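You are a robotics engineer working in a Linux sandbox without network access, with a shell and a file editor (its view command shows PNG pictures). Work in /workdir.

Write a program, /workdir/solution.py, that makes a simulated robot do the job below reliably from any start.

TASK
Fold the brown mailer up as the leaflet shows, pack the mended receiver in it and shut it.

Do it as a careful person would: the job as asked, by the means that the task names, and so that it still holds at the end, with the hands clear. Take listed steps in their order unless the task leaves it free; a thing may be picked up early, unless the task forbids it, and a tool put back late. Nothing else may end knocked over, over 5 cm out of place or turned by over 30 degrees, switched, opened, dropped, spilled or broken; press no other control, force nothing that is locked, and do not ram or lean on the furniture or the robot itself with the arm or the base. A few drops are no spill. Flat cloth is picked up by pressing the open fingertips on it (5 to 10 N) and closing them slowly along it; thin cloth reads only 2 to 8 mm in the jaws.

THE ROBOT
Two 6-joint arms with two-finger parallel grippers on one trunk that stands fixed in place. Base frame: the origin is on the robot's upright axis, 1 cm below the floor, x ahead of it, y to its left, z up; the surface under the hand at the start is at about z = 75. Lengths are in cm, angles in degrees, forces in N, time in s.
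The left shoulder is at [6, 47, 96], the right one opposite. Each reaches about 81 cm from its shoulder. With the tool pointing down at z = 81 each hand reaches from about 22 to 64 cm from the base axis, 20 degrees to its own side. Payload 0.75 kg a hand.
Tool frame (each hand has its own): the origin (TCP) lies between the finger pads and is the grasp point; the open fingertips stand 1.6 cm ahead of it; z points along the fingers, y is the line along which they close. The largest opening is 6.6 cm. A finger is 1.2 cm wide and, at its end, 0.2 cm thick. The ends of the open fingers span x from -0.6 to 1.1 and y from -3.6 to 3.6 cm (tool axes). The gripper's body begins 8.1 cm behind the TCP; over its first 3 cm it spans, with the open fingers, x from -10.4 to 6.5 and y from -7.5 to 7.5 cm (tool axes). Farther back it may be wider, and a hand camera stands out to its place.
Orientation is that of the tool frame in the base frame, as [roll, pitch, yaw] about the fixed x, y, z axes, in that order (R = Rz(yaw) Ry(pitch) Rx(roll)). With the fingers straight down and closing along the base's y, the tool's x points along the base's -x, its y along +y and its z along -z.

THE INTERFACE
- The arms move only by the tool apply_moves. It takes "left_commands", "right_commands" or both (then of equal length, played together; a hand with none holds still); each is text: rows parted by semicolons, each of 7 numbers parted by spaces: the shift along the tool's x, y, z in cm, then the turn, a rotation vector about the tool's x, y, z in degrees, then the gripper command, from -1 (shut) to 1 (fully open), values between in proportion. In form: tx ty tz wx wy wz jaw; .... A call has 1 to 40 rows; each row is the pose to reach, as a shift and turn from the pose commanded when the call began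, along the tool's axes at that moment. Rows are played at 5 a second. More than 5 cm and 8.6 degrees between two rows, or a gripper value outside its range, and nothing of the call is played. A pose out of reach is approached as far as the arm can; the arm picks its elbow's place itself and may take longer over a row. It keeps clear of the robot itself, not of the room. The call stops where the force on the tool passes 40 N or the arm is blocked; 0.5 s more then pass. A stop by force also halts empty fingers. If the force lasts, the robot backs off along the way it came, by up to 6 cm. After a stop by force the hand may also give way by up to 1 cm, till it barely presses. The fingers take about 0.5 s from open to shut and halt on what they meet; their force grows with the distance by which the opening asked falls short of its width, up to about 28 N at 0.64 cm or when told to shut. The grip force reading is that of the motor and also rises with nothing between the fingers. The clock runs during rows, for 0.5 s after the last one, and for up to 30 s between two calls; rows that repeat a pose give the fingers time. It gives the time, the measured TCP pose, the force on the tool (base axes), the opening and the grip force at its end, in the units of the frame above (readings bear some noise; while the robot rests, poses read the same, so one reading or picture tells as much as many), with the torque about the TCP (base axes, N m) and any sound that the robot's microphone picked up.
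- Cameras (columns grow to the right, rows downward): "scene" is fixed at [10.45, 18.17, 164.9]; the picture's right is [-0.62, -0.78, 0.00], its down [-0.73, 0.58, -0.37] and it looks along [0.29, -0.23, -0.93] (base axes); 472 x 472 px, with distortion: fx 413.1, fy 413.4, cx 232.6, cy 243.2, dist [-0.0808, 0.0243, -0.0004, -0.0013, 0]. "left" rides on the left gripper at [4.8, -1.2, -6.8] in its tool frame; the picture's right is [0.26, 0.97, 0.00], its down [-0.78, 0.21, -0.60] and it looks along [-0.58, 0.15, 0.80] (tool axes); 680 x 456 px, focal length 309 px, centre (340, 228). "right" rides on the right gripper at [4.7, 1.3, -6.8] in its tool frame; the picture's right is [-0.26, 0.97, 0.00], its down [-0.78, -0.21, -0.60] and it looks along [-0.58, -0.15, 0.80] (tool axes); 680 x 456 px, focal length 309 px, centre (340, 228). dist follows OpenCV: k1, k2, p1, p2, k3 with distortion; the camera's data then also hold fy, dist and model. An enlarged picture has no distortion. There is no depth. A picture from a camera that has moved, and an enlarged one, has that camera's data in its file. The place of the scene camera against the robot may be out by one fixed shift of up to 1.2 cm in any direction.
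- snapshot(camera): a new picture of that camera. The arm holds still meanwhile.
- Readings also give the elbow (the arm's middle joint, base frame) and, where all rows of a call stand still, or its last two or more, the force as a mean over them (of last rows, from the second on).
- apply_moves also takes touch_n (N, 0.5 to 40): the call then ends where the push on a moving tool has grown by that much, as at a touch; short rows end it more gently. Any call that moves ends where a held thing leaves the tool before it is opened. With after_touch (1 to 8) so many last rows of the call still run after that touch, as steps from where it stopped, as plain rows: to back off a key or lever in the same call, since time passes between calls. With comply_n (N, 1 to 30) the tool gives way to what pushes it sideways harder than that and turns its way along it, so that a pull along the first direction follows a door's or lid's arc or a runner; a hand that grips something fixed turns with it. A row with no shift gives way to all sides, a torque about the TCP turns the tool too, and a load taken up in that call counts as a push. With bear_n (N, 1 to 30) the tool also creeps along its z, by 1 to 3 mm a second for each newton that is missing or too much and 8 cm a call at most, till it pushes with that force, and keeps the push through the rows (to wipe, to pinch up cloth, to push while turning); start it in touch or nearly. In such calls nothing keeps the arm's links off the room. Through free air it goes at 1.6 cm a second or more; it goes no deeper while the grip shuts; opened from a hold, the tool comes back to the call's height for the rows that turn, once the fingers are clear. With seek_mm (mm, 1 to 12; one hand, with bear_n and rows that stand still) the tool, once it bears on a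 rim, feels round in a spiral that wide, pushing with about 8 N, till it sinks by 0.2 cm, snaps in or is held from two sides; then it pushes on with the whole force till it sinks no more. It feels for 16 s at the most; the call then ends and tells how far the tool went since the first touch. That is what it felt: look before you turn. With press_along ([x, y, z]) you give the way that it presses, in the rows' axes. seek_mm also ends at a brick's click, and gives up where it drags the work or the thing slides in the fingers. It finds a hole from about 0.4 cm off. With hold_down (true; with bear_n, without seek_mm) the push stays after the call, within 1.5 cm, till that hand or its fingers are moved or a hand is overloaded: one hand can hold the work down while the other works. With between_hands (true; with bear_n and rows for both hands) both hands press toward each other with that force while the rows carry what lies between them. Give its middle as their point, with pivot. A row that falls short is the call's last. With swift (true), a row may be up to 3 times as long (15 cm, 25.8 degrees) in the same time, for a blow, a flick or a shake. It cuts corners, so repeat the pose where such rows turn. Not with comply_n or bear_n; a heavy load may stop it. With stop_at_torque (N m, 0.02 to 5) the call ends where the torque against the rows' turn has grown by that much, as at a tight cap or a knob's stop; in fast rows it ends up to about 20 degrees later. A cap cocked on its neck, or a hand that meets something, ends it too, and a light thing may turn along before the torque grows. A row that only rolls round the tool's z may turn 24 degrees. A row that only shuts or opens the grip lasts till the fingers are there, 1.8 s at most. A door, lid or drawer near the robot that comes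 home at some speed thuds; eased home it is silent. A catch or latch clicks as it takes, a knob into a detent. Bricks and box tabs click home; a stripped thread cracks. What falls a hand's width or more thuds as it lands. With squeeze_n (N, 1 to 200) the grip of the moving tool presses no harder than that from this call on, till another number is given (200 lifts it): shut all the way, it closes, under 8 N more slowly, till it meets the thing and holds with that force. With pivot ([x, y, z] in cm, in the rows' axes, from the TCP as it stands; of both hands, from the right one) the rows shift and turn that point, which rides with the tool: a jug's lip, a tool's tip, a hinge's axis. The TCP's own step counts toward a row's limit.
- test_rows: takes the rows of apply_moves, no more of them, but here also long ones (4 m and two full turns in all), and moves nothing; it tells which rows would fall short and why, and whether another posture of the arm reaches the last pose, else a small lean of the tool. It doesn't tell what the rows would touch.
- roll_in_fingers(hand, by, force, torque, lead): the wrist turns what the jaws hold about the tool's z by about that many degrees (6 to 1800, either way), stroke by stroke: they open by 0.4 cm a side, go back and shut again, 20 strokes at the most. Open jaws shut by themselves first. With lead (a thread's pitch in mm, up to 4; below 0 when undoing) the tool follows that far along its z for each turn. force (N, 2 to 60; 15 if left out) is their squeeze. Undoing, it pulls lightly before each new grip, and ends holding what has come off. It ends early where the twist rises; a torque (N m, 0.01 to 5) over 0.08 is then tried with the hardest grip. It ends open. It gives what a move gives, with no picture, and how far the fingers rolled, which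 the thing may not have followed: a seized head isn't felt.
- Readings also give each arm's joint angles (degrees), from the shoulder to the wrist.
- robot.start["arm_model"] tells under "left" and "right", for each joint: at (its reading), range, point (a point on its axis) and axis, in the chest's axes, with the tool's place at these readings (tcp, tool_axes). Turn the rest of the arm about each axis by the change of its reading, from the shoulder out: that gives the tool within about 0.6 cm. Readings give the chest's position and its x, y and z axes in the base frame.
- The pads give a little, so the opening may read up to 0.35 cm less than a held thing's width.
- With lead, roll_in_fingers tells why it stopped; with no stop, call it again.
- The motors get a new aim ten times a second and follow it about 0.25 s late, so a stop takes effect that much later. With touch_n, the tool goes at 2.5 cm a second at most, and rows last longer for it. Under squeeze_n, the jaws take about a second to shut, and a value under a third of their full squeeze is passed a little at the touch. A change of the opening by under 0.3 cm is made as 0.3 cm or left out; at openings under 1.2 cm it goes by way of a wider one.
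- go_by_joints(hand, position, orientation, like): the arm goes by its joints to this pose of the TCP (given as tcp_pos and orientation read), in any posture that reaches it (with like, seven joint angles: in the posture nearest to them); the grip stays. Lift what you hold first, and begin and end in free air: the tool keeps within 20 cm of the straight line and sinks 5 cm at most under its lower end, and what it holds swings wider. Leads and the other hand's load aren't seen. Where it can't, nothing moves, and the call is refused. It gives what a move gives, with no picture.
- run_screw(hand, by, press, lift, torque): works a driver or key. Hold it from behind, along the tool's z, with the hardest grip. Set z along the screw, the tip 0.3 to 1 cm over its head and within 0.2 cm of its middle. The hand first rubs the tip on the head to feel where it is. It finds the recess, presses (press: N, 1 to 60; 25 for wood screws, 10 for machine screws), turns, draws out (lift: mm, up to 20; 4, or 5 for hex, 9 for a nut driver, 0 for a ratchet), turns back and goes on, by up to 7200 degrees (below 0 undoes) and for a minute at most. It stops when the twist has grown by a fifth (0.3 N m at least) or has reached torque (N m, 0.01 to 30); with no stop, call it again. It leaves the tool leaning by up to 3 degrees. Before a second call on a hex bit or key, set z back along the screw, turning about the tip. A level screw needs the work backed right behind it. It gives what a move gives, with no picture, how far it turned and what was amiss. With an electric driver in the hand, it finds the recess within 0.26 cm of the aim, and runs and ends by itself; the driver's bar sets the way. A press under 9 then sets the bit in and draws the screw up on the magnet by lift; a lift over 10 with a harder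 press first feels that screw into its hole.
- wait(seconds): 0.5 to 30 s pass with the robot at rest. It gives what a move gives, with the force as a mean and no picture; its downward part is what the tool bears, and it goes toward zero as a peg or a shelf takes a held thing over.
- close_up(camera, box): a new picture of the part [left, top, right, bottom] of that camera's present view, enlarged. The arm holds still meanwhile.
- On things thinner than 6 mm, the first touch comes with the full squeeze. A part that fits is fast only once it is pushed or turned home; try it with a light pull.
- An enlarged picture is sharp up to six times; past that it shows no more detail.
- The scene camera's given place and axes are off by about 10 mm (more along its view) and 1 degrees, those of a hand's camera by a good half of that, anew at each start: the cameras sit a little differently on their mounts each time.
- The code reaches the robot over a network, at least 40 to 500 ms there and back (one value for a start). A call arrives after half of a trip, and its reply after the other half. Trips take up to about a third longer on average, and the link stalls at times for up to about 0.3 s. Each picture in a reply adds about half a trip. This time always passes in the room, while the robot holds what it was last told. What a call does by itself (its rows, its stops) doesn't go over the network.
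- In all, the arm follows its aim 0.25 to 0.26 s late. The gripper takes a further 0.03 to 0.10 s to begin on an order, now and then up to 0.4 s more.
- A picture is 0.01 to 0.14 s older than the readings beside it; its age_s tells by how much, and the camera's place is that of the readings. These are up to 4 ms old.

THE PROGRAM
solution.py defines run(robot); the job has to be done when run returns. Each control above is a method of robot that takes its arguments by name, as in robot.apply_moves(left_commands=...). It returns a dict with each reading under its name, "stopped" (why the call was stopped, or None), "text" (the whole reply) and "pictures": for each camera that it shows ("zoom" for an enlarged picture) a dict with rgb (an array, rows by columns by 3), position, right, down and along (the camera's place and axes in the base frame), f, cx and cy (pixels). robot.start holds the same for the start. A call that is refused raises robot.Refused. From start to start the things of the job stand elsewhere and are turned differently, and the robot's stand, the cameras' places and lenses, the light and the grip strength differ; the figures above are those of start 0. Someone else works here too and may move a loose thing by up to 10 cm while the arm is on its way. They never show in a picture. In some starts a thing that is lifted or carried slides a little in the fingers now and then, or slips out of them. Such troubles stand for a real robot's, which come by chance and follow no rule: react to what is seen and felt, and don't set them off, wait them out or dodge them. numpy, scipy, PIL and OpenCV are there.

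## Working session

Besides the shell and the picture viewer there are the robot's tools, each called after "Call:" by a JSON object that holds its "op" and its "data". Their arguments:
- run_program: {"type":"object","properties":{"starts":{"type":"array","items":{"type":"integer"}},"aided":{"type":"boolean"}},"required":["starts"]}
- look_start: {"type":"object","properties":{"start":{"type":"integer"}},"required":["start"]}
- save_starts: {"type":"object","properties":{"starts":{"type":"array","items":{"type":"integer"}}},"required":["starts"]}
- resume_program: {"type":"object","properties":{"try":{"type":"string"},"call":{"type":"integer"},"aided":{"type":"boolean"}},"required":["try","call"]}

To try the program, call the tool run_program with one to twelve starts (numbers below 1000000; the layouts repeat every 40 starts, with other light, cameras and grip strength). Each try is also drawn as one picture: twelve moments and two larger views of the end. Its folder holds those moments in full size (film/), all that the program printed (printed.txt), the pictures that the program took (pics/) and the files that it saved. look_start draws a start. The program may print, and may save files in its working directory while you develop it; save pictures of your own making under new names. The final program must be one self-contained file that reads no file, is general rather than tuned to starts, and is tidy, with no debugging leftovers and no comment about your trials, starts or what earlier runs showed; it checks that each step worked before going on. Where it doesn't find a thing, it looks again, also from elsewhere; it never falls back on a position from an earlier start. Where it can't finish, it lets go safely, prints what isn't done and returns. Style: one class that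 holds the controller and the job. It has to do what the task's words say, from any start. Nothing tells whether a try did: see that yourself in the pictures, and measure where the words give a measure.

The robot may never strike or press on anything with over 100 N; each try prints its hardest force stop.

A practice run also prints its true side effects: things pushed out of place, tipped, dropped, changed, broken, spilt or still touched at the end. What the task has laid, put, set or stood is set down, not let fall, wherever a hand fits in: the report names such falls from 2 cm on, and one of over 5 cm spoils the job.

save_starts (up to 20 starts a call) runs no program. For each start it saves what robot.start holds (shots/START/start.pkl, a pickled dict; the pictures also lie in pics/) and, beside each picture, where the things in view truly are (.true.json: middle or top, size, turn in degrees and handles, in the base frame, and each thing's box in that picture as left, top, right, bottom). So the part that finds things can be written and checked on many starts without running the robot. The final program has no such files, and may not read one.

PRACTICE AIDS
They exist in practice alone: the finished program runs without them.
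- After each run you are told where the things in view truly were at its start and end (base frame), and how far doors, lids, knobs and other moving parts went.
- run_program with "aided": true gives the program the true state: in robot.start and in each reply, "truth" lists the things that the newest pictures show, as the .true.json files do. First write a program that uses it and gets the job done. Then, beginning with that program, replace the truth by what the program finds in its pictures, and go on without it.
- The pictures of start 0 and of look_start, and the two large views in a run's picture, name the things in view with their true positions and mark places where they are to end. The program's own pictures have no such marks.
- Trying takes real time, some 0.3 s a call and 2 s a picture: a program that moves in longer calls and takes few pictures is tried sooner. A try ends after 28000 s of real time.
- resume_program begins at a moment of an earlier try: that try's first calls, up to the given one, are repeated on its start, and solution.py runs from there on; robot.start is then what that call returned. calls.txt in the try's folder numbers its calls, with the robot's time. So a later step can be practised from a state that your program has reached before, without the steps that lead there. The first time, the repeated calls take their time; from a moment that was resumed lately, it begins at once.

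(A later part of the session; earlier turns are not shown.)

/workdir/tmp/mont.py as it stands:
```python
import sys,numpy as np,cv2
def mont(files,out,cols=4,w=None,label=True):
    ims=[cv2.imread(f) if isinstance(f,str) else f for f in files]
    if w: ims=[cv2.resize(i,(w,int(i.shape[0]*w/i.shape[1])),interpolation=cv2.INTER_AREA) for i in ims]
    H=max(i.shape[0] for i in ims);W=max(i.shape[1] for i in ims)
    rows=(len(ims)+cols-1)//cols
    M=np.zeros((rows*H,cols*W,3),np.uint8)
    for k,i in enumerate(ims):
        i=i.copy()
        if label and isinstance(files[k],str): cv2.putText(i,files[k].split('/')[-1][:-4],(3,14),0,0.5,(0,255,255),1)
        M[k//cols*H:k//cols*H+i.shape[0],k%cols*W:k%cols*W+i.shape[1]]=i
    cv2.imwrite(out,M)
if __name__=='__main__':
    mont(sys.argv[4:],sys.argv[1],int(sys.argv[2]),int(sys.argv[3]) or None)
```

Call:
{"op": "run_program", "data": {"starts": [33,2,5,36,0,1,8,21], "aided": true}}

```text
start 33: the program ran to its end; ended at 1057 s after 368 calls; force stops 0; side effects: none; picture: runs/109_start33/film.png
truly, at the start (base frame, cm): brown mailer middle [30.0, 5.4, 73.9], turned -77.0 degrees; mended receiver middle [51.8, -7.6, 75.0], turned -150.0 degrees; brown mailer inside top [30.4, 5.5, 74.1], turned -77.0 degrees; brown mailer right inner wall middle [33.8, -11.1, 73.9], turned to 0.0 degrees (shut 90.0, open 0.0); brown mailer right wall top middle [33.2, -8.2, 73.9], turned to -0.0 degrees (shut 90.0, open 0.0); brown mailer right outer wall middle [32.5, -5.3, 73.9], turned to -0.0 degrees (shut 90.0, open 0.0); brown mailer right front ear middle [24.9, -6.3, 73.9], turned to -0.0 degrees (shut 90.0, open 0.0); brown mailer left outer wall middle [27.5, 16.1, 73.9], turned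 to -0.0 degrees (shut 90.0, open 0.0); brown mailer right back ear middle [39.8, -2.8, 73.9], turned to 0.0 degrees (shut 90.0, open 0.0); brown mailer left back ear middle [35.1, 17.1, 73.9], turned to 0.0 degrees (shut 90.0, open 0.0); brown mailer left wall top middle [26.8, 19.0, 73.9], turned to -0.0 degrees (shut 90.0, open 0.0); brown mailer left inner wall middle [26.1, 21.8, 73.9], turned to -0.0 degrees (shut 90.0, open 0.0); brown mailer back wall middle [37.6, 7.2, 73.9], turned to -0.0 degrees (shut 90.0, open 0.0); brown mailer left front ear middle [20.2, 13.6, 73.9], turned to -0.0 degrees (shut 90.0, open 0.0); brown mailer left lid wing middle [43.0, 17.8, 73.9], turned to 0.0 degrees (shut 90.0, open 0.0); brown mailer front wall middle [22.4, 3.6, 73.9], turned to 0.0 degrees (shut 90.0, open 0.0)
truly, at the end (base frame, cm): brown mailer right wall top middle [38.1, -3.8, 79.2], turned to 86.2 degrees (shut 90.0, open 0.0); brown mailer left wall top middle [37.4, 12.3, 79.2], turned to 93.4 degrees (shut 90.0, open 0.0); brown mailer right outer wall middle [38.1, -4.1, 76.6], turned to 89.5 degrees (shut 90.0, open 0.0); brown mailer left outer wall middle [37.4, 12.6, 76.6], turned to 89.5 degrees (shut 90.0, open 0.0); brown mailer right lid wing middle [38.1, -3.0, 77.1], turned to 88.8 degrees (shut 90.0, open 0.0); brown mailer right inner wall middle [38.1, -3.4, 76.7], turned to 93.0 degrees (shut 90.0, open 0.0); brown mailer left lid wing middle [37.5, 11.5, 77.1], turned to 89.9 degrees (shut 90.0, open 0.0); brown mailer left inner wall middle [37.4, 11.9, 76.6], turned to 85.8 degrees (shut 90.0, open 0.0); brown mailer lid middle [37.8, 4.3, 79.0], turned to 91.4 degrees (shut 90.0, open 0.0); brown mailer front wall middle [32.6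, 4.0, 76.5], turned to 89.2 degrees (shut 90.0, open 0.0); brown mailer tuck flap middle [32.9, 4.0, 76.4], turned to 88.1 degrees (shut 90.0, open 0.0); brown mailer back wall middle [42.9, 4.5, 76.6], turned to 91.2 degrees (shut 90.0, open 0.0); racing wheel middle [40.7, -38.5, 77.4], turned 7.0 degrees; racing wheel middle [49.0, -37.5, 77.4], turned 7.0 degrees; wheel board middle [45.2, -41.4, 74.4], turned -83.0 degrees; racing wheel middle [49.8, -44.2, 77.4], turned -173.0 degrees
truly, parts that move: brown mailer right inner wall turns from 90 (shut) to 0 (open) degrees: 0 at the start, 0 to 112.8 on the way, 93 at the end; brown mailer right wall top turns from 90 (shut) to 0 (open) degrees: -0 at the start, -0.6 to 98 on the way, 86.2 at the end; brown mailer right outer wall turns from 90 (shut) to 0 (open) degrees: -0 at the start, -0 to 90.4 on the way, 89.5 at the end; brown mailer right front ear turns from 90 (shut) to 0 (open) degrees: -0 at the start, -39.3 to 151.8 on the way, 89.4 at the end; brown mailer left outer wall turns from 90 (shut) to 0 (open) degrees: -0 at the start, -0 to 90.4 on the way, 89.5 at the end; brown mailer right back ear turns from 90 (shut) to 0 (open) degrees: 0 at the start, -27.8 to 150.9 on the way, 89.4 at the end; brown mailer left back ear turns from 90 (shut) to 0 (open) degrees: 0 at the start, -27.8 to 151.1 on the way, 89.4 at the end; brown mailer left wall top turns from 90 (shut) to 0 (open) degrees: -0 at the start, -0 to 98.4 on the way, 93.4 at the end
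The receiver is packed and the mailer is shut.

start 2: the program ran to its end; ended at 995 s after 366 calls; force stops 0; side effects: none; picture: runs/109_start2/film.png
truly, at the start (base frame, cm): brown mailer middle [37.4, 8.4, 74.5], turned -57.0 degrees; mended receiver middle [48.1, -15.7, 75.5], turned 80.0 degrees; brown mailer inside top [37.7, 8.6, 74.6], turned -57.0 degrees; brown mailer right front ear middle [36.5, -4.3, 74.5], turned to -0.0 degrees (shut 90.0, open 0.0); brown mailer right wall top middle [45.0, -3.3, 74.5], turned to -0.0 degrees (shut 90.0, open 0.0); brown mailer right outer wall middle [43.3, -0.8, 74.5], turned to -0.0 degrees (shut 90.0, open 0.0); brown mailer right inner wall middle [46.5, -5.7, 74.5], turned to -0.0 degrees (shut 90.0, open 0.0); brown mailer front wall middle [30.8, 4.2, 74.5], turned to 0.0 degrees (shut 90.0, open 0.0); brown mailer left back ear middle [38.2, 21.2, 74.5], turned to 0.0 degrees (shut 90.0, open 0.0); brown mailer left wall top middle [29.8, 20.2, 74.5], turned to -0.0 degrees (shut 90.0, open 0.0); brown mailer left outer wall middle [31.4, 17.7, 74.5], turned to -0.0 degrees (shut 90.0, open 0.0); brown mailer left inner wall middle [28.2, 22.6, 74.5], turned to -0.0 degrees (shut 90.0, open 0.0); brown mailer left lid wing middle [45.4, 24.5, 74.5], turned to 0.0 degrees (shut 90.0, open 0.0); brown mailer back wall middle [43.9, 12.7, 74.5], turned to -0.0 degrees (shut 90.0, open 0.0); brown mailer left front ear middle [25.4, 12.8, 74.5], turned to -0.0 degrees (shut 90.0, open 0.0); brown mailer right back ear middle [49.3, 4.0, 74.5], turned to 0.0 degrees (shut 90.0, open 0.0)
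truly, at the end (base frame, cm): brown mailer right wall top middle [36.3, -4.0, 79.8], turned to 92.9 degrees (shut 90.0, open 0.0); brown mailer left wall top middle [36.0, 12.1, 79.8], turned to 87.2 degrees (shut 90.0, open 0.0); brown mailer right outer wall middle [36.3, -4.3, 77.1], turned to 89.5 degrees (shut 90.0, open 0.0); brown mailer left outer wall middle [36.0, 12.4, 77.1], turned to 89.5 degrees (shut 90.0, open 0.0); brown mailer right lid wing middle [36.3, -3.2, 77.6], turned to 89.1 degrees (shut 90.0, open 0.0); brown mailer left lid wing middle [36.1, 11.3, 77.6], turned to 88.8 degrees (shut 90.0, open 0.0); brown mailer right inner wall middle [36.3, -3.6, 77.2], turned to 86.3 degrees (shut 90.0, open 0.0); brown mailer left inner wall middle [36.0, 11.7, 77.2], turned to 92.0 degrees (shut 90.0, open 0.0); brown mailer lid middle [36.2, 4.1, 79.5], turned to 91.5 degrees (shut 90.0, open 0.0); brown mailer front wall middle [31.0, 4.0, 77.1], turned to 89.3 degrees (shut 90.0, open 0.0); brown mailer tuck flap middle [31.3, 4.0, 77.0], turned to 88.0 degrees (shut 90.0, open 0.0); brown mailer back wall middle [41.2, 4.1, 77.1], turned to 91.2 degrees (shut 90.0, open 0.0); racing wheel middle [31.1, -42.3, 77.9], turned -3.0 degrees; racing wheel middle [39.5, -42.7, 77.9], turned -3.0 degrees; wheel board middle [35.1, -45.9, 74.9], turned -93.0 degrees; car battery middle [52.2, -42.5, 75.4], turned -93.0 degrees
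truly, parts that move: brown mailer right front ear turns from 90 (shut) to 0 (open) degrees: -0 at the start, -38.3 to 148.2 on the way, 89.4 at the end; brown mailer right wall top turns from 90 (shut) to 0 (open) degrees: -0 at the start, -0.5 to 98.2 on the way, 92.9 at the end; brown mailer right outer wall turns from 90 (shut) to 0 (open) degrees: -0 at the start, -0 to 90.4 on the way, 89.5 at the end; brown mailer right inner wall turns from 90 (shut) to 0 (open) degrees: -0 at the start, -0 to 108.3 on the way, 86.3 at the end; brown mailer front wall turns from 90 (shut) to 0 (open) degrees: 0 at the start, 0 to 149.2 on the way, 89.3 at the end; brown mailer left back ear turns from 90 (shut) to 0 (open) degrees: 0 at the start, -30.6 to 148.1 on the way, 89.4 at the end; brown mailer left wall top turns from 90 (shut) to 0 (open) degrees: -0 at the start, -0 to 98.5 on the way, 87.2 at the end; brown mailer left outer wall turns from 90 (shut) to 0 (open) degrees: -0 at the start, -0.1 to 90.2 on the way, 89.5 at the end
The receiver is packed and the mailer is shut.

start 5: the program ran to its end; ended at 1140 s after 417 calls; force stops 0; side effects: none; picture: runs/109_start5/film.png
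truly, at the start (base frame, cm): brown mailer middle [28.0, 12.3, 73.2], turned -106.0 degrees; mended receiver middle [29.2, -19.1, 74.2], turned -109.0 degrees; brown mailer inside top [28.4, 12.2, 73.3], turned -106.0 degrees; brown mailer left back ear middle [38.2, 20.1, 73.2], turned to 0.0 degrees (shut 90.0, open 0.0); brown mailer left lid wing middle [45.4, 16.9, 73.2], turned to 0.0 degrees (shut 90.0, open 0.0); brown mailer left inner wall middle [32.6, 28.6, 73.2], turned to -0.0 degrees (shut 90.0, open 0.0); brown mailer left wall top middle [31.8, 25.8, 73.2], turned to -0.0 degrees (shut 90.0, open 0.0); leaflet middle [67.2, 21.8, 86.3], turned -86.0 degrees; brown mailer left outer wall middle [31.0, 22.9, 73.2], turned to -0.0 degrees (shut 90.0, open 0.0); racing wheel middle [32.7, -29.3, 76.6], turned 6.0 degrees; brown mailer right back ear middle [32.6, 0.4, 73.2], turned to 0.0 degrees (shut 90.0, open 0.0); brown mailer right inner wall middle [23.4, -3.9, 73.2], turned to -0.0 degrees (shut 90.0, open 0.0); brown mailer right lid wing middle [40.4, -0.7, 73.2], turned to 0.0 degrees (shut 90.0, open 0.0); racing wheel middle [41.0, -28.4, 76.6], turned 6.0 degrees; brown mailer right wall top middle [24.2, -1.1, 73.2], turned to -0.0 degrees (shut 90.0, open 0.0); brown mailer right outer wall middle [25.0, 1.7, 73.2], turned to -0.0 degrees (shut 90.0, open 0.0)
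truly, at the end (base frame, cm): brown mailer middle [36.9, 6.2, 73.2], turned -88.0 degrees; mended receiver middle [55.4, -12.3, 74.2], turned -94.0 degrees; brown mailer inside top [37.3, 6.2, 73.3], turned -88.0 degrees; brown mailer left lid wing middle [41.3, 15.5, 83.5], turned to 3.0 degrees (shut 90.0, open 0.0); brown mailer right lid wing middle [42.1, -2.7, 83.5], turned to 1.2 degrees (shut 90.0, open 0.0); brown mailer left inner wall middle [36.4, 19.5, 76.4], turned to 1.5 degrees (shut 90.0, open 0.0); brown mailer right wall top middle [37.2, -1.8, 78.5], turned to 91.9 degrees (shut 90.0, open 0.0); brown mailer tuck flap middle [41.3, 6.4, 90.7], turned to -0.0 degrees (shut 90.0, open 0.0); brown mailer left front ear middle [33.1, 15.5, 75.7], turned to 48.6 degrees (shut 90.0, open 0.0); brown mailer left wall top middle [36.4, 19.8, 73.5], turned to 93.7 degrees (shut 90.0, open 0.0); brown mailer right outer wall middle [37.3, -2.2, 75.8], turned to 89.5 degrees (shut 90.0, open 0.0); brown mailer left back ear middle [39.5, 14.4, 75.7], turned to 87.3 degrees (shut 90.0, open 0.0); brown mailer right inner wall middle [37.2, -1.4, 75.9], turned to 87.4 degrees (shut 90.0, open 0.0); brown mailer right back ear middle [40.2, -1.7, 75.7], turned to 89.4 degrees (shut 90.0, open 0.0); brown mailer left outer wall middle [36.5, 17.2, 73.2], turned to 0.0 degrees (shut 90.0, open 0.0); brown mailer lid middle [41.8, 6.4, 83.5], turned to 5.1 degrees (shut 90.0, open 0.0)
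truly, parts that move: brown mailer left back ear turns from 90 (shut) to 0 (open) degrees: 0 at the start, -31.9 to 152.8 on the way, 87.3 at the end; brown mailer left lid wing turns from 90 (shut) to 0 (open) degrees: 0 at the start, 0 to 15 on the way, 3 at the end; brown mailer left inner wall turns from 90 (shut) to 0 (open) degrees: -0 at the start, -0 to 11.5 on the way, 1.5 at the end; brown mailer left wall top turns from 90 (shut) to 0 (open) degrees: -0 at the start, -0 to 156.2 on the way, 93.7 at the end; brown mailer left outer wall turns from 90 (shut) to 0 (open) degrees: -0 at the start, -0.9 to 6.9 on the way, 0 at the end; brown mailer right back ear turns from 90 (shut) to 0 (open) degrees: 0 at the start, -31.9 to 152.4 on the way, 89.4 at the end; brown mailer right inner wall turns from 90 (shut) to 0 (open) degrees: -0 at the start, -0 to 107.6 on the way, 87.4 at the end; brown mailer right lid wing turns from 90 (shut) to 0 (open) degrees: 0 at the start, 0 to 6.9 on the way, 1.2 at the end
putting the receiver aside: the receiver lay where it could not be gripped
Not done: folding the left side wall, packing the receiver, creasing the tuck flap, folding the left wing, folding the right wing, shutting the lid

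start 36: the program ran to its end; ended at 1106 s after 399 calls; force stops 2, the hardest at 44 N; side effects: none; picture: runs/109_start36/film.png
truly, at the start (base frame, cm): brown mailer middle [33.0, -4.8, 73.6], turned -61.0 degrees; mended receiver middle [31.1, -33.4, 74.6], turned 8.0 degrees; brown mailer inside top [33.4, -4.6, 73.7], turned -61.0 degrees; racing wheel middle [37.0, -45.1, 77.0], turned -3.0 degrees; racing wheel middle [28.6, -44.7, 77.0], turned -3.0 degrees; racing wheel middle [36.7, -51.9, 77.0], turned 177.0 degrees; racing wheel middle [28.3, -51.5, 77.0], turned 177.0 degrees; wheel board middle [32.6, -48.3, 74.0], turned -93.0 degrees; brown mailer right inner wall middle [41.2, -19.6, 73.6], turned to -0.0 degrees (shut 90.0, open 0.0); car battery middle [49.6, -45.0, 74.5], turned -93.0 degrees; brown mailer right front ear middle [31.2, -17.4, 73.6], turned to -0.0 degrees (shut 90.0, open 0.0); brown mailer right wall top middle [39.8, -17.0, 73.6], turned to -0.0 degrees (shut 90.0, open 0.0); brown mailer left outer wall middle [27.7, 4.9, 73.6], turned to -0.0 degrees (shut 90.0, open 0.0); brown mailer right outer wall middle [38.3, -14.4, 73.6], turned to -0.0 degrees (shut 90.0, open 0.0); brown mailer left front ear middle [21.4, 0.5, 73.6], turned to -0.0 degrees (shut 90.0, open 0.0); brown mailer left wall top middle [26.3, 7.5, 73.6], turned to -0.0 degrees (shut 90.0, open 0.0)
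truly, at the end (base frame, cm): brown mailer right wall top middle [37.3, -4.0, 78.9], turned to 91.3 degrees (shut 90.0, open 0.0); brown mailer left wall top middle [36.4, 12.1, 78.9], turned to 92.5 degrees (shut 90.0, open 0.0); brown mailer right outer wall middle [37.3, -4.3, 76.3], turned to 89.5 degrees (shut 90.0, open 0.0); brown mailer left outer wall middle [36.4, 12.4, 76.3], turned to 89.5 degrees (shut 90.0, open 0.0); brown mailer right lid wing middle [37.3, -3.2, 76.7], turned to 88.8 degrees (shut 90.0, open 0.0); brown mailer right inner wall middle [37.3, -3.6, 76.3], turned to 87.9 degrees (shut 90.0, open 0.0); brown mailer left lid wing middle [36.5, 11.3, 76.7], turned to 88.8 degrees (shut 90.0, open 0.0); brown mailer left inner wall middle [36.4, 11.7, 76.3], turned to 86.7 degrees (shut 90.0, open 0.0); brown mailer lid middle [36.9, 4.0, 78.7], turned to 91.5 degrees (shut 90.0, open 0.0); brown mailer front wall middle [31.7, 3.8, 76.2], turned to 89.3 degrees (shut 90.0, open 0.0); brown mailer tuck flap middle [32.0, 3.8, 76.1], turned to 88.0 degrees (shut 90.0, open 0.0); brown mailer back wall middle [41.9, 4.3, 76.3], turned to 91.2 degrees (shut 90.0, open 0.0); racing wheel middle [37.0, -45.1, 77.0], turned -3.0 degrees; racing wheel middle [28.6, -44.7, 77.0], turned -3.0 degrees; car battery middle [49.6, -45.0, 74.5], turned -93.0 degrees; leaflet middle [71.2, -0.8, 86.7], turned -93.0 degrees
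truly, parts that move: brown mailer right inner wall turns from 90 (shut) to 0 (open) degrees: -0 at the start, -0 to 109 on the way, 87.9 at the end; brown mailer right front ear turns from 90 (shut) to 0 (open) degrees: -0 at the start, -45.3 to 154.2 on the way, 89.4 at the end; brown mailer right wall top turns from 90 (shut) to 0 (open) degrees: -0 at the start, -0.6 to 97.8 on the way, 91.3 at the end; brown mailer left outer wall turns from 90 (shut) to 0 (open) degrees: -0 at the start, -0 to 90.4 on the way, 89.5 at the end; brown mailer right outer wall turns from 90 (shut) to 0 (open) degrees: -0 at the start, -0 to 90.4 on the way, 89.5 at the end; brown mailer left front ear turns from 90 (shut) to 0 (open) degrees: -0 at the start, -45.3 to 150.8 on the way, 89.4 at the end; brown mailer left wall top turns from 90 (shut) to 0 (open) degrees: -0 at the start, -0 to 98.1 on the way, 92.5 at the end; brown mailer front wall turns from 90 (shut) to 0 (open) degrees: 0 at the start, 0 to 151 on the way, 89.3 at the end
folding the front wall: stopped in row 10 (left hand): the force on the tool passed its limit at 40 N (the readings are from after the stop); the commanded pose is now the measured one
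folding the front wall: stopped in row 10 (left hand): the force on the tool passed its limit at 44 N (the readings are from after the stop); the commanded pose is now the measured one
The receiver is packed and the mailer is shut.

start 0: the program ran to its end; ended at 959 s after 350 calls; force stops 0; side effects: none; picture: runs/109_start0/film.png
truly, at the start (base frame, cm): brown mailer middle [34.0, 9.1, 75.1], turned -118.0 degrees; mended receiver middle [32.1, -18.1, 76.2], turned -156.0 degrees; brown mailer inside top [34.4, 8.9, 75.3], turned -118.0 degrees; brown mailer left front ear middle [32.1, 21.7, 75.1], turned to -0.0 degrees (shut 90.0, open 0.0); brown mailer left outer wall middle [39.3, 18.8, 75.1], turned to -0.0 degrees (shut 90.0, open 0.0); brown mailer left wall top middle [40.7, 21.4, 75.1], turned to -0.0 degrees (shut 90.0, open 0.0); brown mailer right back ear middle [35.9, -3.5, 75.1], turned to 0.0 degrees (shut 90.0, open 0.0); brown mailer left inner wall middle [42.1, 24.0, 75.1], turned to -0.0 degrees (shut 90.0, open 0.0); brown mailer right inner wall middle [26.0, -5.8, 75.1], turned to -0.0 degrees (shut 90.0, open 0.0); brown mailer right wall top middle [27.4, -3.2, 75.1], turned to -0.0 degrees (shut 90.0, open 0.0); brown mailer right lid wing middle [43.4, -6.3, 75.1], turned to 0.0 degrees (shut 90.0, open 0.0); brown mailer right outer wall middle [28.8, -0.6, 75.1], turned to -0.0 degrees (shut 90.0, open 0.0); brown mailer front wall middle [27.2, 12.8, 75.1], turned to 0.0 degrees (shut 90.0, open 0.0); brown mailer left back ear middle [45.6, 14.5, 75.1], turned to 0.0 degrees (shut 90.0, open 0.0); brown mailer back wall middle [40.9, 5.4, 75.1], turned to -0.0 degrees (shut 90.0, open 0.0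); brown mailer right front ear middle [22.4, 3.8, 75.1], turned to -0.0 degrees (shut 90.0, open 0.0)
truly, at the end (base frame, cm): brown mailer right wall top middle [37.3, -3.8, 80.5], turned to 85.6 degrees (shut 90.0, open 0.0); brown mailer left wall top middle [37.1, 12.2, 80.4], turned to 92.9 degrees (shut 90.0, open 0.0); brown mailer right outer wall middle [37.3, -4.2, 77.8], turned to 89.5 degrees (shut 90.0, open 0.0); brown mailer left outer wall middle [37.1, 12.5, 77.8], turned to 89.5 degrees (shut 90.0, open 0.0); brown mailer right lid wing middle [37.3, -3.0, 78.3], turned to 88.8 degrees (shut 90.0, open 0.0); brown mailer left lid wing middle [37.1, 11.4, 78.3], turned to 88.8 degrees (shut 90.0, open 0.0); brown mailer right inner wall middle [37.3, -3.5, 77.9], turned to 93.5 degrees (shut 90.0, open 0.0); brown mailer left inner wall middle [37.1, 11.8, 77.8], turned to 86.3 degrees (shut 90.0, open 0.0); brown mailer lid middle [37.2, 4.2, 80.2], turned to 91.5 degrees (shut 90.0, open 0.0); brown mailer front wall middle [32.0, 4.1, 77.7], turned to 89.3 degrees (shut 90.0, open 0.0); brown mailer tuck flap middle [32.3, 4.1, 77.7], turned to 88.0 degrees (shut 90.0, open 0.0); brown mailer back wall middle [42.3, 4.3, 77.8], turned to 91.2 degrees (shut 90.0, open 0.0); racing wheel middle [37.7, -38.5, 78.6], turned -6.0 degrees; racing wheel middle [29.4, -37.6, 78.6], turned -6.0 degrees; wheel board middle [33.1, -41.4, 75.6], turned -96.0 degrees; car battery middle [50.3, -39.0, 76.1], turned -96.0 degrees
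truly, parts that move: brown mailer left front ear turns from 90 (shut) to 0 (open) degrees: -0 at the start, -29.8 to 148.2 on the way, 89.4 at the end; brown mailer left outer wall turns from 90 (shut) to 0 (open) degrees: -0 at the start, -0 to 90.4 on the way, 89.5 at the end; brown mailer left wall top turns from 90 (shut) to 0 (open) degrees: -0 at the start, -0 to 98.4 on the way, 92.9 at the end; brown mailer right back ear turns from 90 (shut) to 0 (open) degrees: 0 at the start, -27.9 to 152.2 on the way, 89.4 at the end; brown mailer left inner wall turns from 90 (shut) to 0 (open) degrees: -0 at the start, -0 to 108.7 on the way, 86.3 at the end; brown mailer right inner wall turns from 90 (shut) to 0 (open) degrees: -0 at the start, -0 to 107.7 on the way, 93.5 at the end; brown mailer right wall top turns from 90 (shut) to 0 (open) degrees: -0 at the start, -0.5 to 98.1 on the way, 85.6 at the end; brown mailer right lid wing turns from 90 (shut) to 0 (open) degrees: 0 at the start, 0 to 149.2 on the way, 88.8 at the end
The receiver is packed and the mailer is shut.

start 1: the program ran to its end; ended at 1029 s after 354 calls; force stops 0; side effects: none; picture: runs/109_start1/film.png
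truly, at the start (base frame, cm): brown mailer middle [32.6, 17.2, 73.9], turned -103.0 degrees; mended receiver middle [38.2, -9.8, 75.0], turned -24.0 degrees; brown mailer inside top [33.0, 17.1, 74.1], turned -103.0 degrees; brown mailer right inner wall middle [29.0, 0.7, 73.9], turned to -0.0 degrees (shut 90.0, open 0.0); brown mailer right wall top middle [29.6, 3.5, 73.9], turned to -0.0 degrees (shut 90.0, open 0.0); brown mailer right back ear middle [37.9, 5.5, 73.9], turned to 0.0 degrees (shut 90.0, open 0.0); brown mailer right outer wall middle [30.2, 6.4, 73.9], turned to -0.0 degrees (shut 90.0, open 0.0); brown mailer left wall top middle [35.6, 30.8, 73.9], turned to -0.0 degrees (shut 90.0, open 0.0); brown mailer left inner wall middle [36.3, 33.6, 73.9], turned to -0.0 degrees (shut 90.0, open 0.0); brown mailer left outer wall middle [35.0, 27.9, 73.9], turned to -0.0 degrees (shut 90.0, open 0.0); brown mailer left back ear middle [42.3, 25.5, 73.9], turned to 0.0 degrees (shut 90.0, open 0.0); brown mailer right lid wing middle [45.8, 4.9, 73.9], turned to 0.0 degrees (shut 90.0, open 0.0); brown mailer left front ear middle [27.3, 28.8, 73.9], turned to -0.0 degrees (shut 90.0, open 0.0); brown mailer right front ear middle [22.9, 8.8, 73.9], turned to -0.0 degrees (shut 90.0, open 0.0); brown mailer left lid wing middle [49.7, 22.7, 73.9], turned to 0.0 degrees (shut 90.0, open 0.0); brown mailer back wall middle [40.2, 15.5, 73.9], turned to -0.0 degrees (shut 90.0, open 0.0)
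truly, at the end (base frame, cm): brown mailer right wall top middle [37.1, -4.5, 79.2], turned to 93.2 degrees (shut 90.0, open 0.0); brown mailer left wall top middle [37.0, 11.5, 79.3], turned to 84.8 degrees (shut 90.0, open 0.0); brown mailer right outer wall middle [37.1, -4.9, 76.6], turned to 89.5 degrees (shut 90.0, open 0.0); brown mailer left outer wall middle [37.0, 11.9, 76.6], turned to 89.5 degrees (shut 90.0, open 0.0); brown mailer right lid wing middle [37.2, -3.7, 77.1], turned to 90.0 degrees (shut 90.0, open 0.0); brown mailer left lid wing middle [37.1, 10.7, 77.1], turned to 88.8 degrees (shut 90.0, open 0.0); brown mailer right inner wall middle [37.1, -4.1, 76.6], turned to 86.0 degrees (shut 90.0, open 0.0); brown mailer left inner wall middle [37.0, 11.1, 76.7], turned to 94.4 degrees (shut 90.0, open 0.0); racing wheel middle [40.3, -31.5, 77.4], turned 2.0 degrees; racing wheel middle [31.9, -31.8, 77.4], turned 2.0 degrees; brown mailer lid middle [37.1, 3.5, 79.0], turned to 91.4 degrees (shut 90.0, open 0.0); brown mailer front wall middle [31.9, 3.5, 76.6], turned to 89.2 degrees (shut 90.0, open 0.0); brown mailer tuck flap middle [32.2, 3.5, 76.5], turned to 88.1 degrees (shut 90.0, open 0.0); brown mailer back wall middle [42.2, 3.5, 76.6], turned to 91.2 degrees (shut 90.0, open 0.0); wheel board middle [36.1, -35.1, 74.4], turned -88.0 degrees; racing wheel middle [40.6, -38.3, 77.4], turned -178.0 degrees
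truly, parts that move: brown mailer right inner wall turns from 90 (shut) to 0 (open) degrees: -0 at the start, -0 to 108.5 on the way, 86 at the end; brown mailer right wall top turns from 90 (shut) to 0 (open) degrees: -0 at the start, -0.5 to 98.2 on the way, 93.2 at the end; brown mailer right back ear turns from 90 (shut) to 0 (open) degrees: 0 at the start, -28.4 to 154.2 on the way, 89.4 at the end; brown mailer right outer wall turns from 90 (shut) to 0 (open) degrees: -0 at the start, -0 to 90.3 on the way, 89.5 at the end; brown mailer left wall top turns from 90 (shut) to 0 (open) degrees: -0 at the start, -0 to 98.3 on the way, 84.8 at the end; brown mailer left inner wall turns from 90 (shut) to 0 (open) degrees: -0 at the start, -0 to 109 on the way, 94.4 at the end; brown mailer left outer wall turns from 90 (shut) to 0 (open) degrees: -0 at the start, -0.1 to 90.4 on the way, 89.5 at the end; brown mailer left back ear turns from 90 (shut) to 0 (open) degrees: 0 at the start, -28.4 to 149.6 on the way, 89.4 at the end
The receiver is packed and the mailer is shut.

start 8: the program ran to its end; ended at 1033 s after 342 calls; force stops 0; side effects: none; picture: runs/109_start8/film.png
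truly, at the start (base frame, cm): brown mailer middle [38.7, 21.7, 73.4], turned -102.0 degrees; mended receiver middle [48.6, -2.5, 74.5], turned -32.0 degrees; brown mailer inside top [39.1, 21.6, 73.6], turned -102.0 degrees; car chassis middle [52.5, -54.9, 80.3], turned -86.0 degrees; finned controller middle [42.2, -71.6, 74.4], turned -86.0 degrees; brown mailer left inner wall middle [42.2, 38.2, 73.4], turned to -0.0 degrees (shut 90.0, open 0.0); car motor middle [49.6, -72.1, 74.6], turned -86.0 degrees; brown mailer left wall top middle [41.6, 35.4, 73.4], turned to -0.0 degrees (shut 90.0, open 0.0); brown mailer left outer wall middle [41.0, 32.5, 73.4], turned to -0.0 degrees (shut 90.0, open 0.0); brown mailer left front ear middle [33.4, 33.3, 73.4], turned to -0.0 degrees (shut 90.0, open 0.0); small receiver middle [42.6, -77.8, 74.2], turned -86.0 degrees; brown mailer left back ear middle [48.3, 30.1, 73.4], turned to 0.0 degrees (shut 90.0, open 0.0); front bumper middle [56.4, -73.7, 74.1], turned -86.0 degrees; racing wheel middle [39.7, -36.5, 76.9], turned -176.0 degrees; steering servo middle [42.9, -83.6, 75.0], turned -86.0 degrees; racing wheel middle [48.1, -36.0, 76.9], turned -176.0 degrees
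truly, at the end (base frame, cm): brown mailer right wall top middle [36.5, -2.5, 78.7], turned to 89.6 degrees (shut 90.0, open 0.0); brown mailer left wall top middle [36.2, 13.5, 78.8], turned to 81.5 degrees (shut 90.0, open 0.0); brown mailer right outer wall middle [36.5, -2.8, 76.1], turned to 89.5 degrees (shut 90.0, open 0.0); brown mailer left outer wall middle [36.2, 13.9, 76.1], turned to 89.5 degrees (shut 90.0, open 0.0); brown mailer right lid wing middle [36.6, -1.7, 76.6], turned to 88.8 degrees (shut 90.0, open 0.0); brown mailer right inner wall middle [36.5, -2.1, 76.2], turned to 89.6 degrees (shut 90.0, open 0.0); brown mailer left lid wing middle [36.3, 12.8, 76.6], turned to 88.8 degrees (shut 90.0, open 0.0); brown mailer left inner wall middle [36.2, 13.2, 76.3], turned to 97.7 degrees (shut 90.0, open 0.0); racing wheel middle [39.3, -29.7, 76.9], turned 4.0 degrees; brown mailer lid middle [36.4, 5.5, 78.5], turned to 91.5 degrees (shut 90.0, open 0.0); brown mailer front wall middle [31.2, 5.4, 76.0], turned to 89.3 degrees (shut 90.0, open 0.0); brown mailer tuck flap middle [31.5, 5.4, 76.0], turned to 88.0 degrees (shut 90.0, open 0.0); racing wheel middle [47.6, -29.2, 76.9], turned 4.0 degrees; brown mailer back wall middle [41.5, 5.6, 76.1], turned to 91.2 degrees (shut 90.0, open 0.0); racing wheel middle [39.7, -36.5, 76.9], turned -176.0 degrees; wheel board middle [43.6, -32.8, 73.9], turned -86.0 degrees
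truly, parts that move: brown mailer left inner wall turns from 90 (shut) to 0 (open) degrees: -0 at the start, -0 to 109 on the way, 97.7 at the end; brown mailer left wall top turns from 90 (shut) to 0 (open) degrees: -0 at the start, -0 to 98.5 on the way, 81.5 at the end; brown mailer left outer wall turns from 90 (shut) to 0 (open) degrees: -0 at the start, -0 to 90 on the way, 89.5 at the end; brown mailer left front ear turns from 90 (shut) to 0 (open) degrees: -0 at the start, -37.4 to 145.9 on the way, 89.4 at the end; brown mailer left back ear turns from 90 (shut) to 0 (open) degrees: 0 at the start, -30.2 to 150 on the way, 89.5 at the end; brown mailer front wall turns from 90 (shut) to 0 (open) degrees: 0 at the start, 0 to 149 on the way, 89.3 at the end; brown mailer back wall turns from 90 (shut) to 0 (open) degrees: -0 at the start, -0 to 141.7 on the way, 91.2 at the end; brown mailer right front ear turns from 90 (shut) to 0 (open) degrees: -0 at the start, -37.4 to 154.3 on the way, 89.4 at the end
The receiver is packed and the mailer is shut.

start 21: the program ran to its end; ended at 1175 s after 409 calls; force stops 1, the hardest at 41 N; side effects: none; picture: runs/109_start21/film.png
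truly, at the start (base frame, cm): brown mailer middle [37.2, 6.4, 74.3], turned -95.0 degrees; mended receiver middle [53.9, -18.9, 75.3], turned -1.0 degrees; brown mailer inside top [37.6, 6.4, 74.4], turned -95.0 degrees; brown mailer left front ear middle [30.4, 17.2, 74.3], turned to -0.0 degrees (shut 90.0, open 0.0); brown mailer left outer wall middle [38.1, 17.4, 74.3], turned to -0.0 degrees (shut 90.0, open 0.0); brown mailer front wall middle [29.4, 7.1, 74.3], turned to 0.0 degrees (shut 90.0, open 0.0); brown mailer left wall top middle [38.4, 20.3, 74.3], turned to -0.0 degrees (shut 90.0, open 0.0); brown mailer left inner wall middle [38.6, 23.2, 74.3], turned to -0.0 degrees (shut 90.0, open 0.0); brown mailer left back ear middle [45.7, 15.9, 74.3], turned to 0.0 degrees (shut 90.0, open 0.0); brown mailer back wall middle [45.0, 5.7, 74.3], turned to -0.0 degrees (shut 90.0, open 0.0); brown mailer right front ear middle [28.7, -3.1, 74.3], turned to -0.0 degrees (shut 90.0, open 0.0); brown mailer right outer wall middle [36.3, -4.6, 74.3], turned to -0.0 degrees (shut 90.0, open 0.0); brown mailer right inner wall middle [35.8, -10.4, 74.3], turned to -0.0 degrees (shut 90.0, open 0.0); brown mailer right wall top middle [36.0, -7.5, 74.3], turned to -0.0 degrees (shut 90.0, open 0.0); brown mailer left lid wing middle [53.4, 14.2, 74.3], turned to 0.0 degrees (shut 90.0, open 0.0); brown mailer right back ear middle [44.0, -4.4, 74.3], turned to 0.0 degrees (shut 90.0, open 0.0)
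truly, at the end (base frame, cm): brown mailer middle [38.1, 3.2, 74.3], turned -91.0 degrees; mended receiver middle [38.0, 3.2, 75.6], turned -90.0 degrees; brown mailer inside top [38.5, 3.2, 74.4], turned -91.0 degrees; brown mailer right lid wing middle [42.3, -5.7, 84.7], turned to 29.9 degrees (shut 90.0, open 0.0); brown mailer left lid wing middle [41.6, 10.7, 84.7], turned to 79.1 degrees (shut 90.0, open 0.0); brown mailer right wall top middle [38.0, -4.8, 79.6], turned to 91.7 degrees (shut 90.0, open 0.0); brown mailer left wall top middle [38.2, 11.2, 79.6], turned to 90.5 degrees (shut 90.0, open 0.0); brown mailer tuck flap middle [41.6, 3.2, 90.9], turned to 54.5 degrees (shut 90.0, open 0.0); brown mailer right outer wall middle [38.0, -5.1, 76.9], turned to 89.5 degrees (shut 90.0, open 0.0); brown mailer left outer wall middle [38.2, 11.6, 76.9], turned to 89.5 degrees (shut 90.0, open 0.0); brown mailer right inner wall middle [38.0, -4.4, 77.0], turned to 87.5 degrees (shut 90.0, open 0.0); brown mailer right front ear middle [35.1, -4.8, 76.8], turned to 89.4 degrees (shut 90.0, open 0.0); brown mailer left inner wall middle [38.2, 10.9, 77.0], turned to 88.7 degrees (shut 90.0, open 0.0); brown mailer left front ear middle [35.3, 11.3, 76.8], turned to 89.4 degrees (shut 90.0, open 0.0); brown mailer right back ear middle [40.9, -4.8, 76.8], turned to 89.4 degrees (shut 90.0, open 0.0); brown mailer left back ear middle [41.1, 11.2, 76.8], turned to 89.4 degrees (shut 90.0, open 0.0)
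truly, parts that move: brown mailer left front ear turns from 90 (shut) to 0 (open) degrees: -0 at the start, -36.7 to 150.8 on the way, 89.4 at the end; brown mailer left outer wall turns from 90 (shut) to 0 (open) degrees: -0 at the start, -0 to 90.1 on the way, 89.5 at the end; brown mailer front wall turns from 90 (shut) to 0 (open) degrees: 0 at the start, 0 to 148.8 on the way, 89.4 at the end; brown mailer left wall top turns from 90 (shut) to 0 (open) degrees: -0 at the start, -0 to 98.3 on the way, 90.5 at the end; brown mailer left inner wall turns from 90 (shut) to 0 (open) degrees: -0 at the start, -0 to 109.7 on the way, 88.7 at the end; brown mailer left back ear turns from 90 (shut) to 0 (open) degrees: 0 at the start, -28.9 to 150.1 on the way, 89.4 at the end; brown mailer back wall turns from 90 (shut) to 0 (open) degrees: -0 at the start, -0 to 141.6 on the way, 90 at the end; brown mailer right front ear turns from 90 (shut) to 0 (open) degrees: -0 at the start, -36.7 to 152.1 on the way, 89.4 at the end
folding the front wall: stopped in row 10 (left hand): the force on the tool passed its limit at 41 N (the readings are from after the stop); the commanded pose is now the measured one
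Not done: folding the right wing, shutting the lid
```

```bash
cd /workdir && V=2 ./lg 109/5 10 10 | head -42; V=1 ./lg 109/21 13 14 | head -40; V=2 ./lg 109/36 3 3 | grep -v "travel\|withdraw" | head -30;  V=2 ./lg 109/21 3 3 | grep -v "travel\|withdraw" | head -12
```

```text
#### runs/109_start5
== 10 folding the left side wall n281 clock749 real770
 look 281 at[35.1 12.5 73 -89.4] err[.1 0 0 .6] BW=92/? lI=-18/0 lO=10/1 lT=-1/1 LID=5/? rI=94/87 rO=88/90 rT=94/92 1s
 look 281 at[34.9 12.4 73 -90] err[-.1 -.1 0 -0] FW=92/? 1s
  282 hold_front r[-.1 .2 .1]g3.5
  283 hold_front r[-.1 .2 .1]g3.5
  284 hold_front r[0 0 -0]g0.2
  285 carry r[-.1 .1 0]g0.2
  286 carry r[-.1 -.1 0]g0.2
 look 287 at[37.6 6.1 73 -89.6] err[-.1 -.1 0 -.6] 0s
  288 raise_side_wall l[0 -.1 0]g0.0
  289 raise_side_wall r[0 .2 .1]g0.2
  290 raise_side_wall l[-.5 .5 .2]g0.0 lO=5 lT=5 lI=5
  291 raise_side_wall r[.2 .3 0]g0.2 lT=13 lI=12
  292 raise_side_wall l[0 0 -.1]g4.7 lT=102
  293 raise_side_wall l[0 -.1 -.2]g5.5 lfe=85 lO=0 lT=137
  294 roll_side_wall l[0 -.2 -0]g2.5 lfe=93 lbe=93 lT=152 lI=8
  295 latch_side_wall l[-.1 .2 -.1]g2.2
  296 latch_side_wall l[.4 -.4 -.2]g0.4
  297 latch_side_wall l[.4 -.4 .5]g0.2
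  298 latch_side_wall l[0 0 -.1]g2.4 lfe=56 lbe=87 lT=92 lI=2
  299 latch_side_wall l[-.1 -.1 .4]g0.3 LID=5
  300 latch_side_wall l[-1.4 -.7 -1.6]g0.3 lfe=42
  301 latch_side_wall l[-.1 -.1 0]g0.3 lfe=44
  302 travel l[.1 .1 -0]g6.6
  303 release r[0 -.1 -.1]g3.6
  304 withdraw r[0 -.1 -0]g3.6
  305 travel r[0 .1 .1]g6.6
 look 307 at[37.8 6 73 -89.2] err[.1 -.2 0 -.2] BW=91/? lI=19/2 lO=-5/0 lT=58/92 LID=2/? rI=96/87 rO=91/90 rT=90/92 1s
 look 307 at[37.6 6.1 73 -89.2] err[-.2 -.1 0 -.2] FW=96/? 1s
  308 hold_front r[0 .1 -.1]g3.9
  309 hold_front r[0 .1 .2]g3.9
  310 hold_front r[.1 0 -.1]g0.2
 look 311 at[37.4 5.8 73 -88.4] err[0 -.4 0 .6] 0s
  312 raise_side_wall l[.1 -.1 .1]g0.0
  313 raise_side_wall r[0 .2 .1]g0.2
  314 raise_side_wall l[.1 -.2 .3]g0.0
  315 raise_side_wall r[.2 0 -.1]g0.2
  316 raise_side_wall l[.2 -.2 0]g4.6 lO=4 lT=117
  317 raise_side_wall l[.1 -.3 -.2]g5.6 lfe=88 lO=0 lT=145 lI=6
  318 roll_side_wall l[0 -.1 -.1]g2.6 lfe=94 lbe=94 lT=156
  319 latch_side_wall l[-.1 .1 -.1]g2.3
#### runs/109_start21
== 13 folding the left wing n318 clock825 real851
 look 318 at[37.7 4 73.9 -90] err[.2 .2 -.2 -0] lw=0/-2 LID=2/? 1s
 look 318 at[37.7 4 73.9 -90] err[.2 .2 -.2 -0] FW=88/? 1s
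  323 fold_wing l[-.3 .2 .1]g0.0 LID=-5 lw=136
  325 fold_wing l[.1 -.1 0]g0.0 LID=-2 lw=79
 look 331 at[37.6 3.9 73.9 -89.6] err[0 .2 -.2 .4] lw=78/79 LID=-2/? 1s
== 14 folding the right wing n331 clock876 real914
 look 331 at[37.6 3.8 73.9 -89.6] err[0 .1 -.2 .4] LID=-2/? rw=-0/1 1s
 look 331 at[37.6 3.8 73.9 -89.6] err[0 .1 -.2 .4] FW=90/? 1s
  333 hold_front l[0 .1 -.1]g3.4 lw=87
  336 fold_wing r[.2 .5 .3]g0.0 rw=29
  340 release l[.2 -.1 -.2]g3.6 lw=79
 look 344 at[37.5 3.8 73.9 -89.8] err[-.1 .2 -.2 .2] LID=0/? rw=28/30 1s
 look 344 at[37.5 3.7 73.9 -89.8] err[-.1 .1 -.2 .2] FW=90/? 1s
  346 hold_front l[-.1 .1 -.1]g3.3 lw=86
  353 release l[0 -.1 -.1]g3.6 lw=79
 look 357 at[37.5 3.5 73.9 -89.6] err[0 .2 -.2 .4] LID=0/? rw=28/30 1s
 look 357 at[37.5 3.5 73.9 -89.6] err[0 .2 -.2 .4] FW=90/? 1s
  359 hold_front l[-.1 .1 -.1]g3.2 lw=85
  366 release l[-.1 -.2 -.1]g3.6 lw=79
 look 370 at[37.4 3.4 73.9 -89.8] err[-.1 .2 -.2 .2] LID=0/? rw=28/31 1s
 look 370 at[37.5 3.4 73.9 -89.8] err[0 .2 -.2 .2] FW=90/? 1s
  372 hold_front l[-.1 .1 -.1]g3.3 lw=86
  381 release l[0 -.1 -0]g3.6 lw=79
 look 385 at[38 3.8 73.9 -90.6] err[0 .2 -.2 .4] LID=0/? rw=27/30 1s
 look 385 at[38 3.8 73.9 -90.6] err[0 .2 -.2 .4] FW=90/? 1s
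  387 hold_front l[-.1 0 0]g3.3 lw=85
  394 release l[.1 -.1 -.1]g3.6 lw=79
 look 398 at[38.1 3.6 73.9 -90.4] err[0 .2 -.2 .6] LID=0/? rw=28/30 1s
 look 398 at[38.1 3.6 73.9 -90.4] err[0 .2 -.2 .6] FW=90/? 1s
  400 hold_front l[.1 .1 0]g3.3 lw=88
  407 release l[-.1 -.1 -0]g3.6 lw=79
END n409 clock1175 real1270 FW=89 BW=90 tk=54 lfe=89 lbe=89 lw=79 lO=90 lT=90 lI=89 rfe=89 rbe=89 rw=30 rO=90 rT=92 rI=88
#### runs/109_start36
== 3 folding the front wall n103 clock190 real161
 look 106 at[36.5 7 73.1 -119.7] err[.2 .1 -.3 -.7] FW=-1/0 1s
  107 hold_down r[-.1 .1 .1]g0.0
  108 hold_down r[-.2 .1 .3]g0.0
 look 109 at[36.5 6.9 73.1 -119.5] err[.1 -.1 -.3 -.5] 0s
  110 crack_front_wall l[0 0 -0]g6.6
 !! 111 stopped in row 10 (left hand): the force on the tool passed its limit at 40 N (the reading []
 TROUBLE 113 RuntimeError: stopped in row 10 (left hand): the force on the tool passed its limit at 40 N (the readings are from after the stop); the commanded pose ['fold_front_wall', 'crack_front_wal
  114 let_go l[0 0 0]g6.6 r[0 0 -0]g0.0
  117 let_go l[0 0 -0]g6.6
  120 let_go r[0 0 -0]g0.0
 look 124 at[36.4 6.9 73.1 -119.5] err[.2 0 -.3 -.5] FW=-0/0 1s
  125 hold_down r[.1 .1 0]g0.0
  126 hold_down r[-.1 .1 .3]g0.0
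 look 127 at[36.4 6.9 73.1 -119.5] err[.2 0 -.3 -.5] 0s
  128 crack_front_wall l[.1 0 -.1]g6.6
 !! 129 stopped in row 10 (left hand): the force on the tool passed its limit at 44 N (the reading []
 TROUBLE 131 RuntimeError: stopped in row 10 (left hand): the force on the tool passed its limit at 44 N (the readings are from after the stop); the commanded pose ['fold_front_wall', 'crack_front_wal
  132 let_go l[0 0 0]g6.6 r[0 0 0]g0.0
  135 let_go l[0 -.1 .1]g6.6
  138 let_go r[0 0 -.1]g0.0
 look 142 at[36.2 6.9 73.1 -118.7] err[.2 0 -.3 .3] FW=0/0 1s
  143 hold_down r[0 .1 -0]g0.0
  144 hold_down r[-.1 .1 .3]g0.0
 look 145 at[36.3 7.1 73.1 -118.9] err[.2 .1 -.3 .1] 0s
  146 crack_front_wall l[.1 0 0]g6.6
  147 crack_front_wall l[.1 0 .2]g6.6
  148 crack_front_wall l[-.3 .3 -.2]g6.6 FW=35
  149 crack_front_wall l[0 0 -0]g6.6 FW=13
#### runs/109_start21
== 3 folding the front wall n83 clock130 real101
 look 83 at[36.9 6.7 73.9 -112.6] err[-.1 .2 -.2 .4] FW=-2/0 1s
  84 hold_down r[0 .1 .1]g0.0
  85 hold_down r[-.1 .2 .2]g0.0
 look 86 at[36.9 6.6 73.9 -112.6] err[-.1 0 -.2 .4] 0s
  87 crack_front_wall l[0 .1 .1]g6.6
 !! 88 stopped in row 10 (left hand): the force on the tool passed its limit at 41 N (the reading []
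 TROUBLE 90 RuntimeError: stopped in row 10 (left hand): the force on the tool passed its limit at 41 N (the readings are from after the stop); the commanded pose ['fold_front_wall', 'crack_front_wall
  91 let_go l[0 0 0]g6.6 r[0 0 0]g0.0
  94 let_go l[-.1 -.1 -.2]g6.6
  97 let_go r[.1 -.2 -.1]g0.0
```

```bash
cd /workdir && ls runs/109_start36/ runs/109_start36/film; ls runs/109_start36/pics | wc -l; ls runs/109_start36/pics | sed -n 200,215p; cat dev/replay.py | head -50
```

```text
runs/109_start36/:
calls.txt
end.pkl
film
film.png
log.txt
pics
printed.txt
rec.pkl
solution.py
step0.pkl
step1.pkl
step10.pkl
step11.pkl
step12.pkl
step13.pkl
step14.pkl
step15.pkl
step2.pkl
step3.pkl
step4.pkl
step5.pkl
step6.pkl
step7.pkl
step8.pkl
step9.pkl

runs/109_start36/film:
00_0s.png
01_32s.png
02_81s.png
03_119s.png
04_179s.png
05_260s.png
06_324s.png
07_457s.png
08_654s.png
09_810s.png
10_949s.png
11_1106s.png
220
396_right.png
410_left.json
410_left.png
411_right.json
411_right.png
424_left.json
424_left.png
425_right.json
425_right.png
438_left.json
438_left.png
439_right.json
439_right.png
446_left.json
446_left.png
447_right.json
import sys; sys.path.insert(0,'/workdir/dev'); sys.path.insert(0,'/workdir/tmp')
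from wrap import *
from dry import Fake
from mont import mont
import glob,os,copy
G=MailerPacker(Fake())
def records(run,kind=None):
    d=f'/workdir/runs/{run.replace("/","_start")}'; fs=sorted(f for f in glob.glob(d+'/pics/*.png') if not os.path.basename(f).startswith('000'))
    R=[pickle.loads(r) for r in pickle.load(open(d+'/rec.pkl','rb'))]; n=pickle.load(open(d+'/end.pkl','rb'))['npic']; fs=fs[-n:]
    for r in R:
        r['run']=run; r['n']=r['state']['n']
        for v in r['views']: v['file']=fs[v['pic']-1]; assert v['camera'] in v['file']
        T=r['state']['T']; r['true']={k:T['brown mailer '+v]['now'] for k,v in TRUE.items() if 'brown mailer '+v in T}
    return [r for r in R if kind in(None,r['kind'])]
def restore(r):
    g=copy.copy(G); g.__dict__.update(copy.deepcopy(r['state']))
    views=[g.with_colours(dict(v,rgb=cv2.imread(v['file'])[:,:,::-1].copy())) for v in r['views']]
    return g,views
def overlay(g,v,state,col=(0,255,0),im=None,crop=None):
    im=v['rgb'][:,:,::-1].copy() if im is None else im; Rs,ts=g.panel_frames(state); M=turn(Z,state['yaw']); o=vec(state['x'],state['y'],g.origin[2])
    for p,R,t in zip(PANELS.values(),Rs,ts): cv2.polylines(im,[np.int32(16*g.project(v,((p[3]+.15*Z)@R.T+t)@M.T+o))],True,col,1,cv2.LINE_AA,4)
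    return im
def at(run,n,kind='look'): return [r for r in records(run,kind) if r['n']==n][-1]
```

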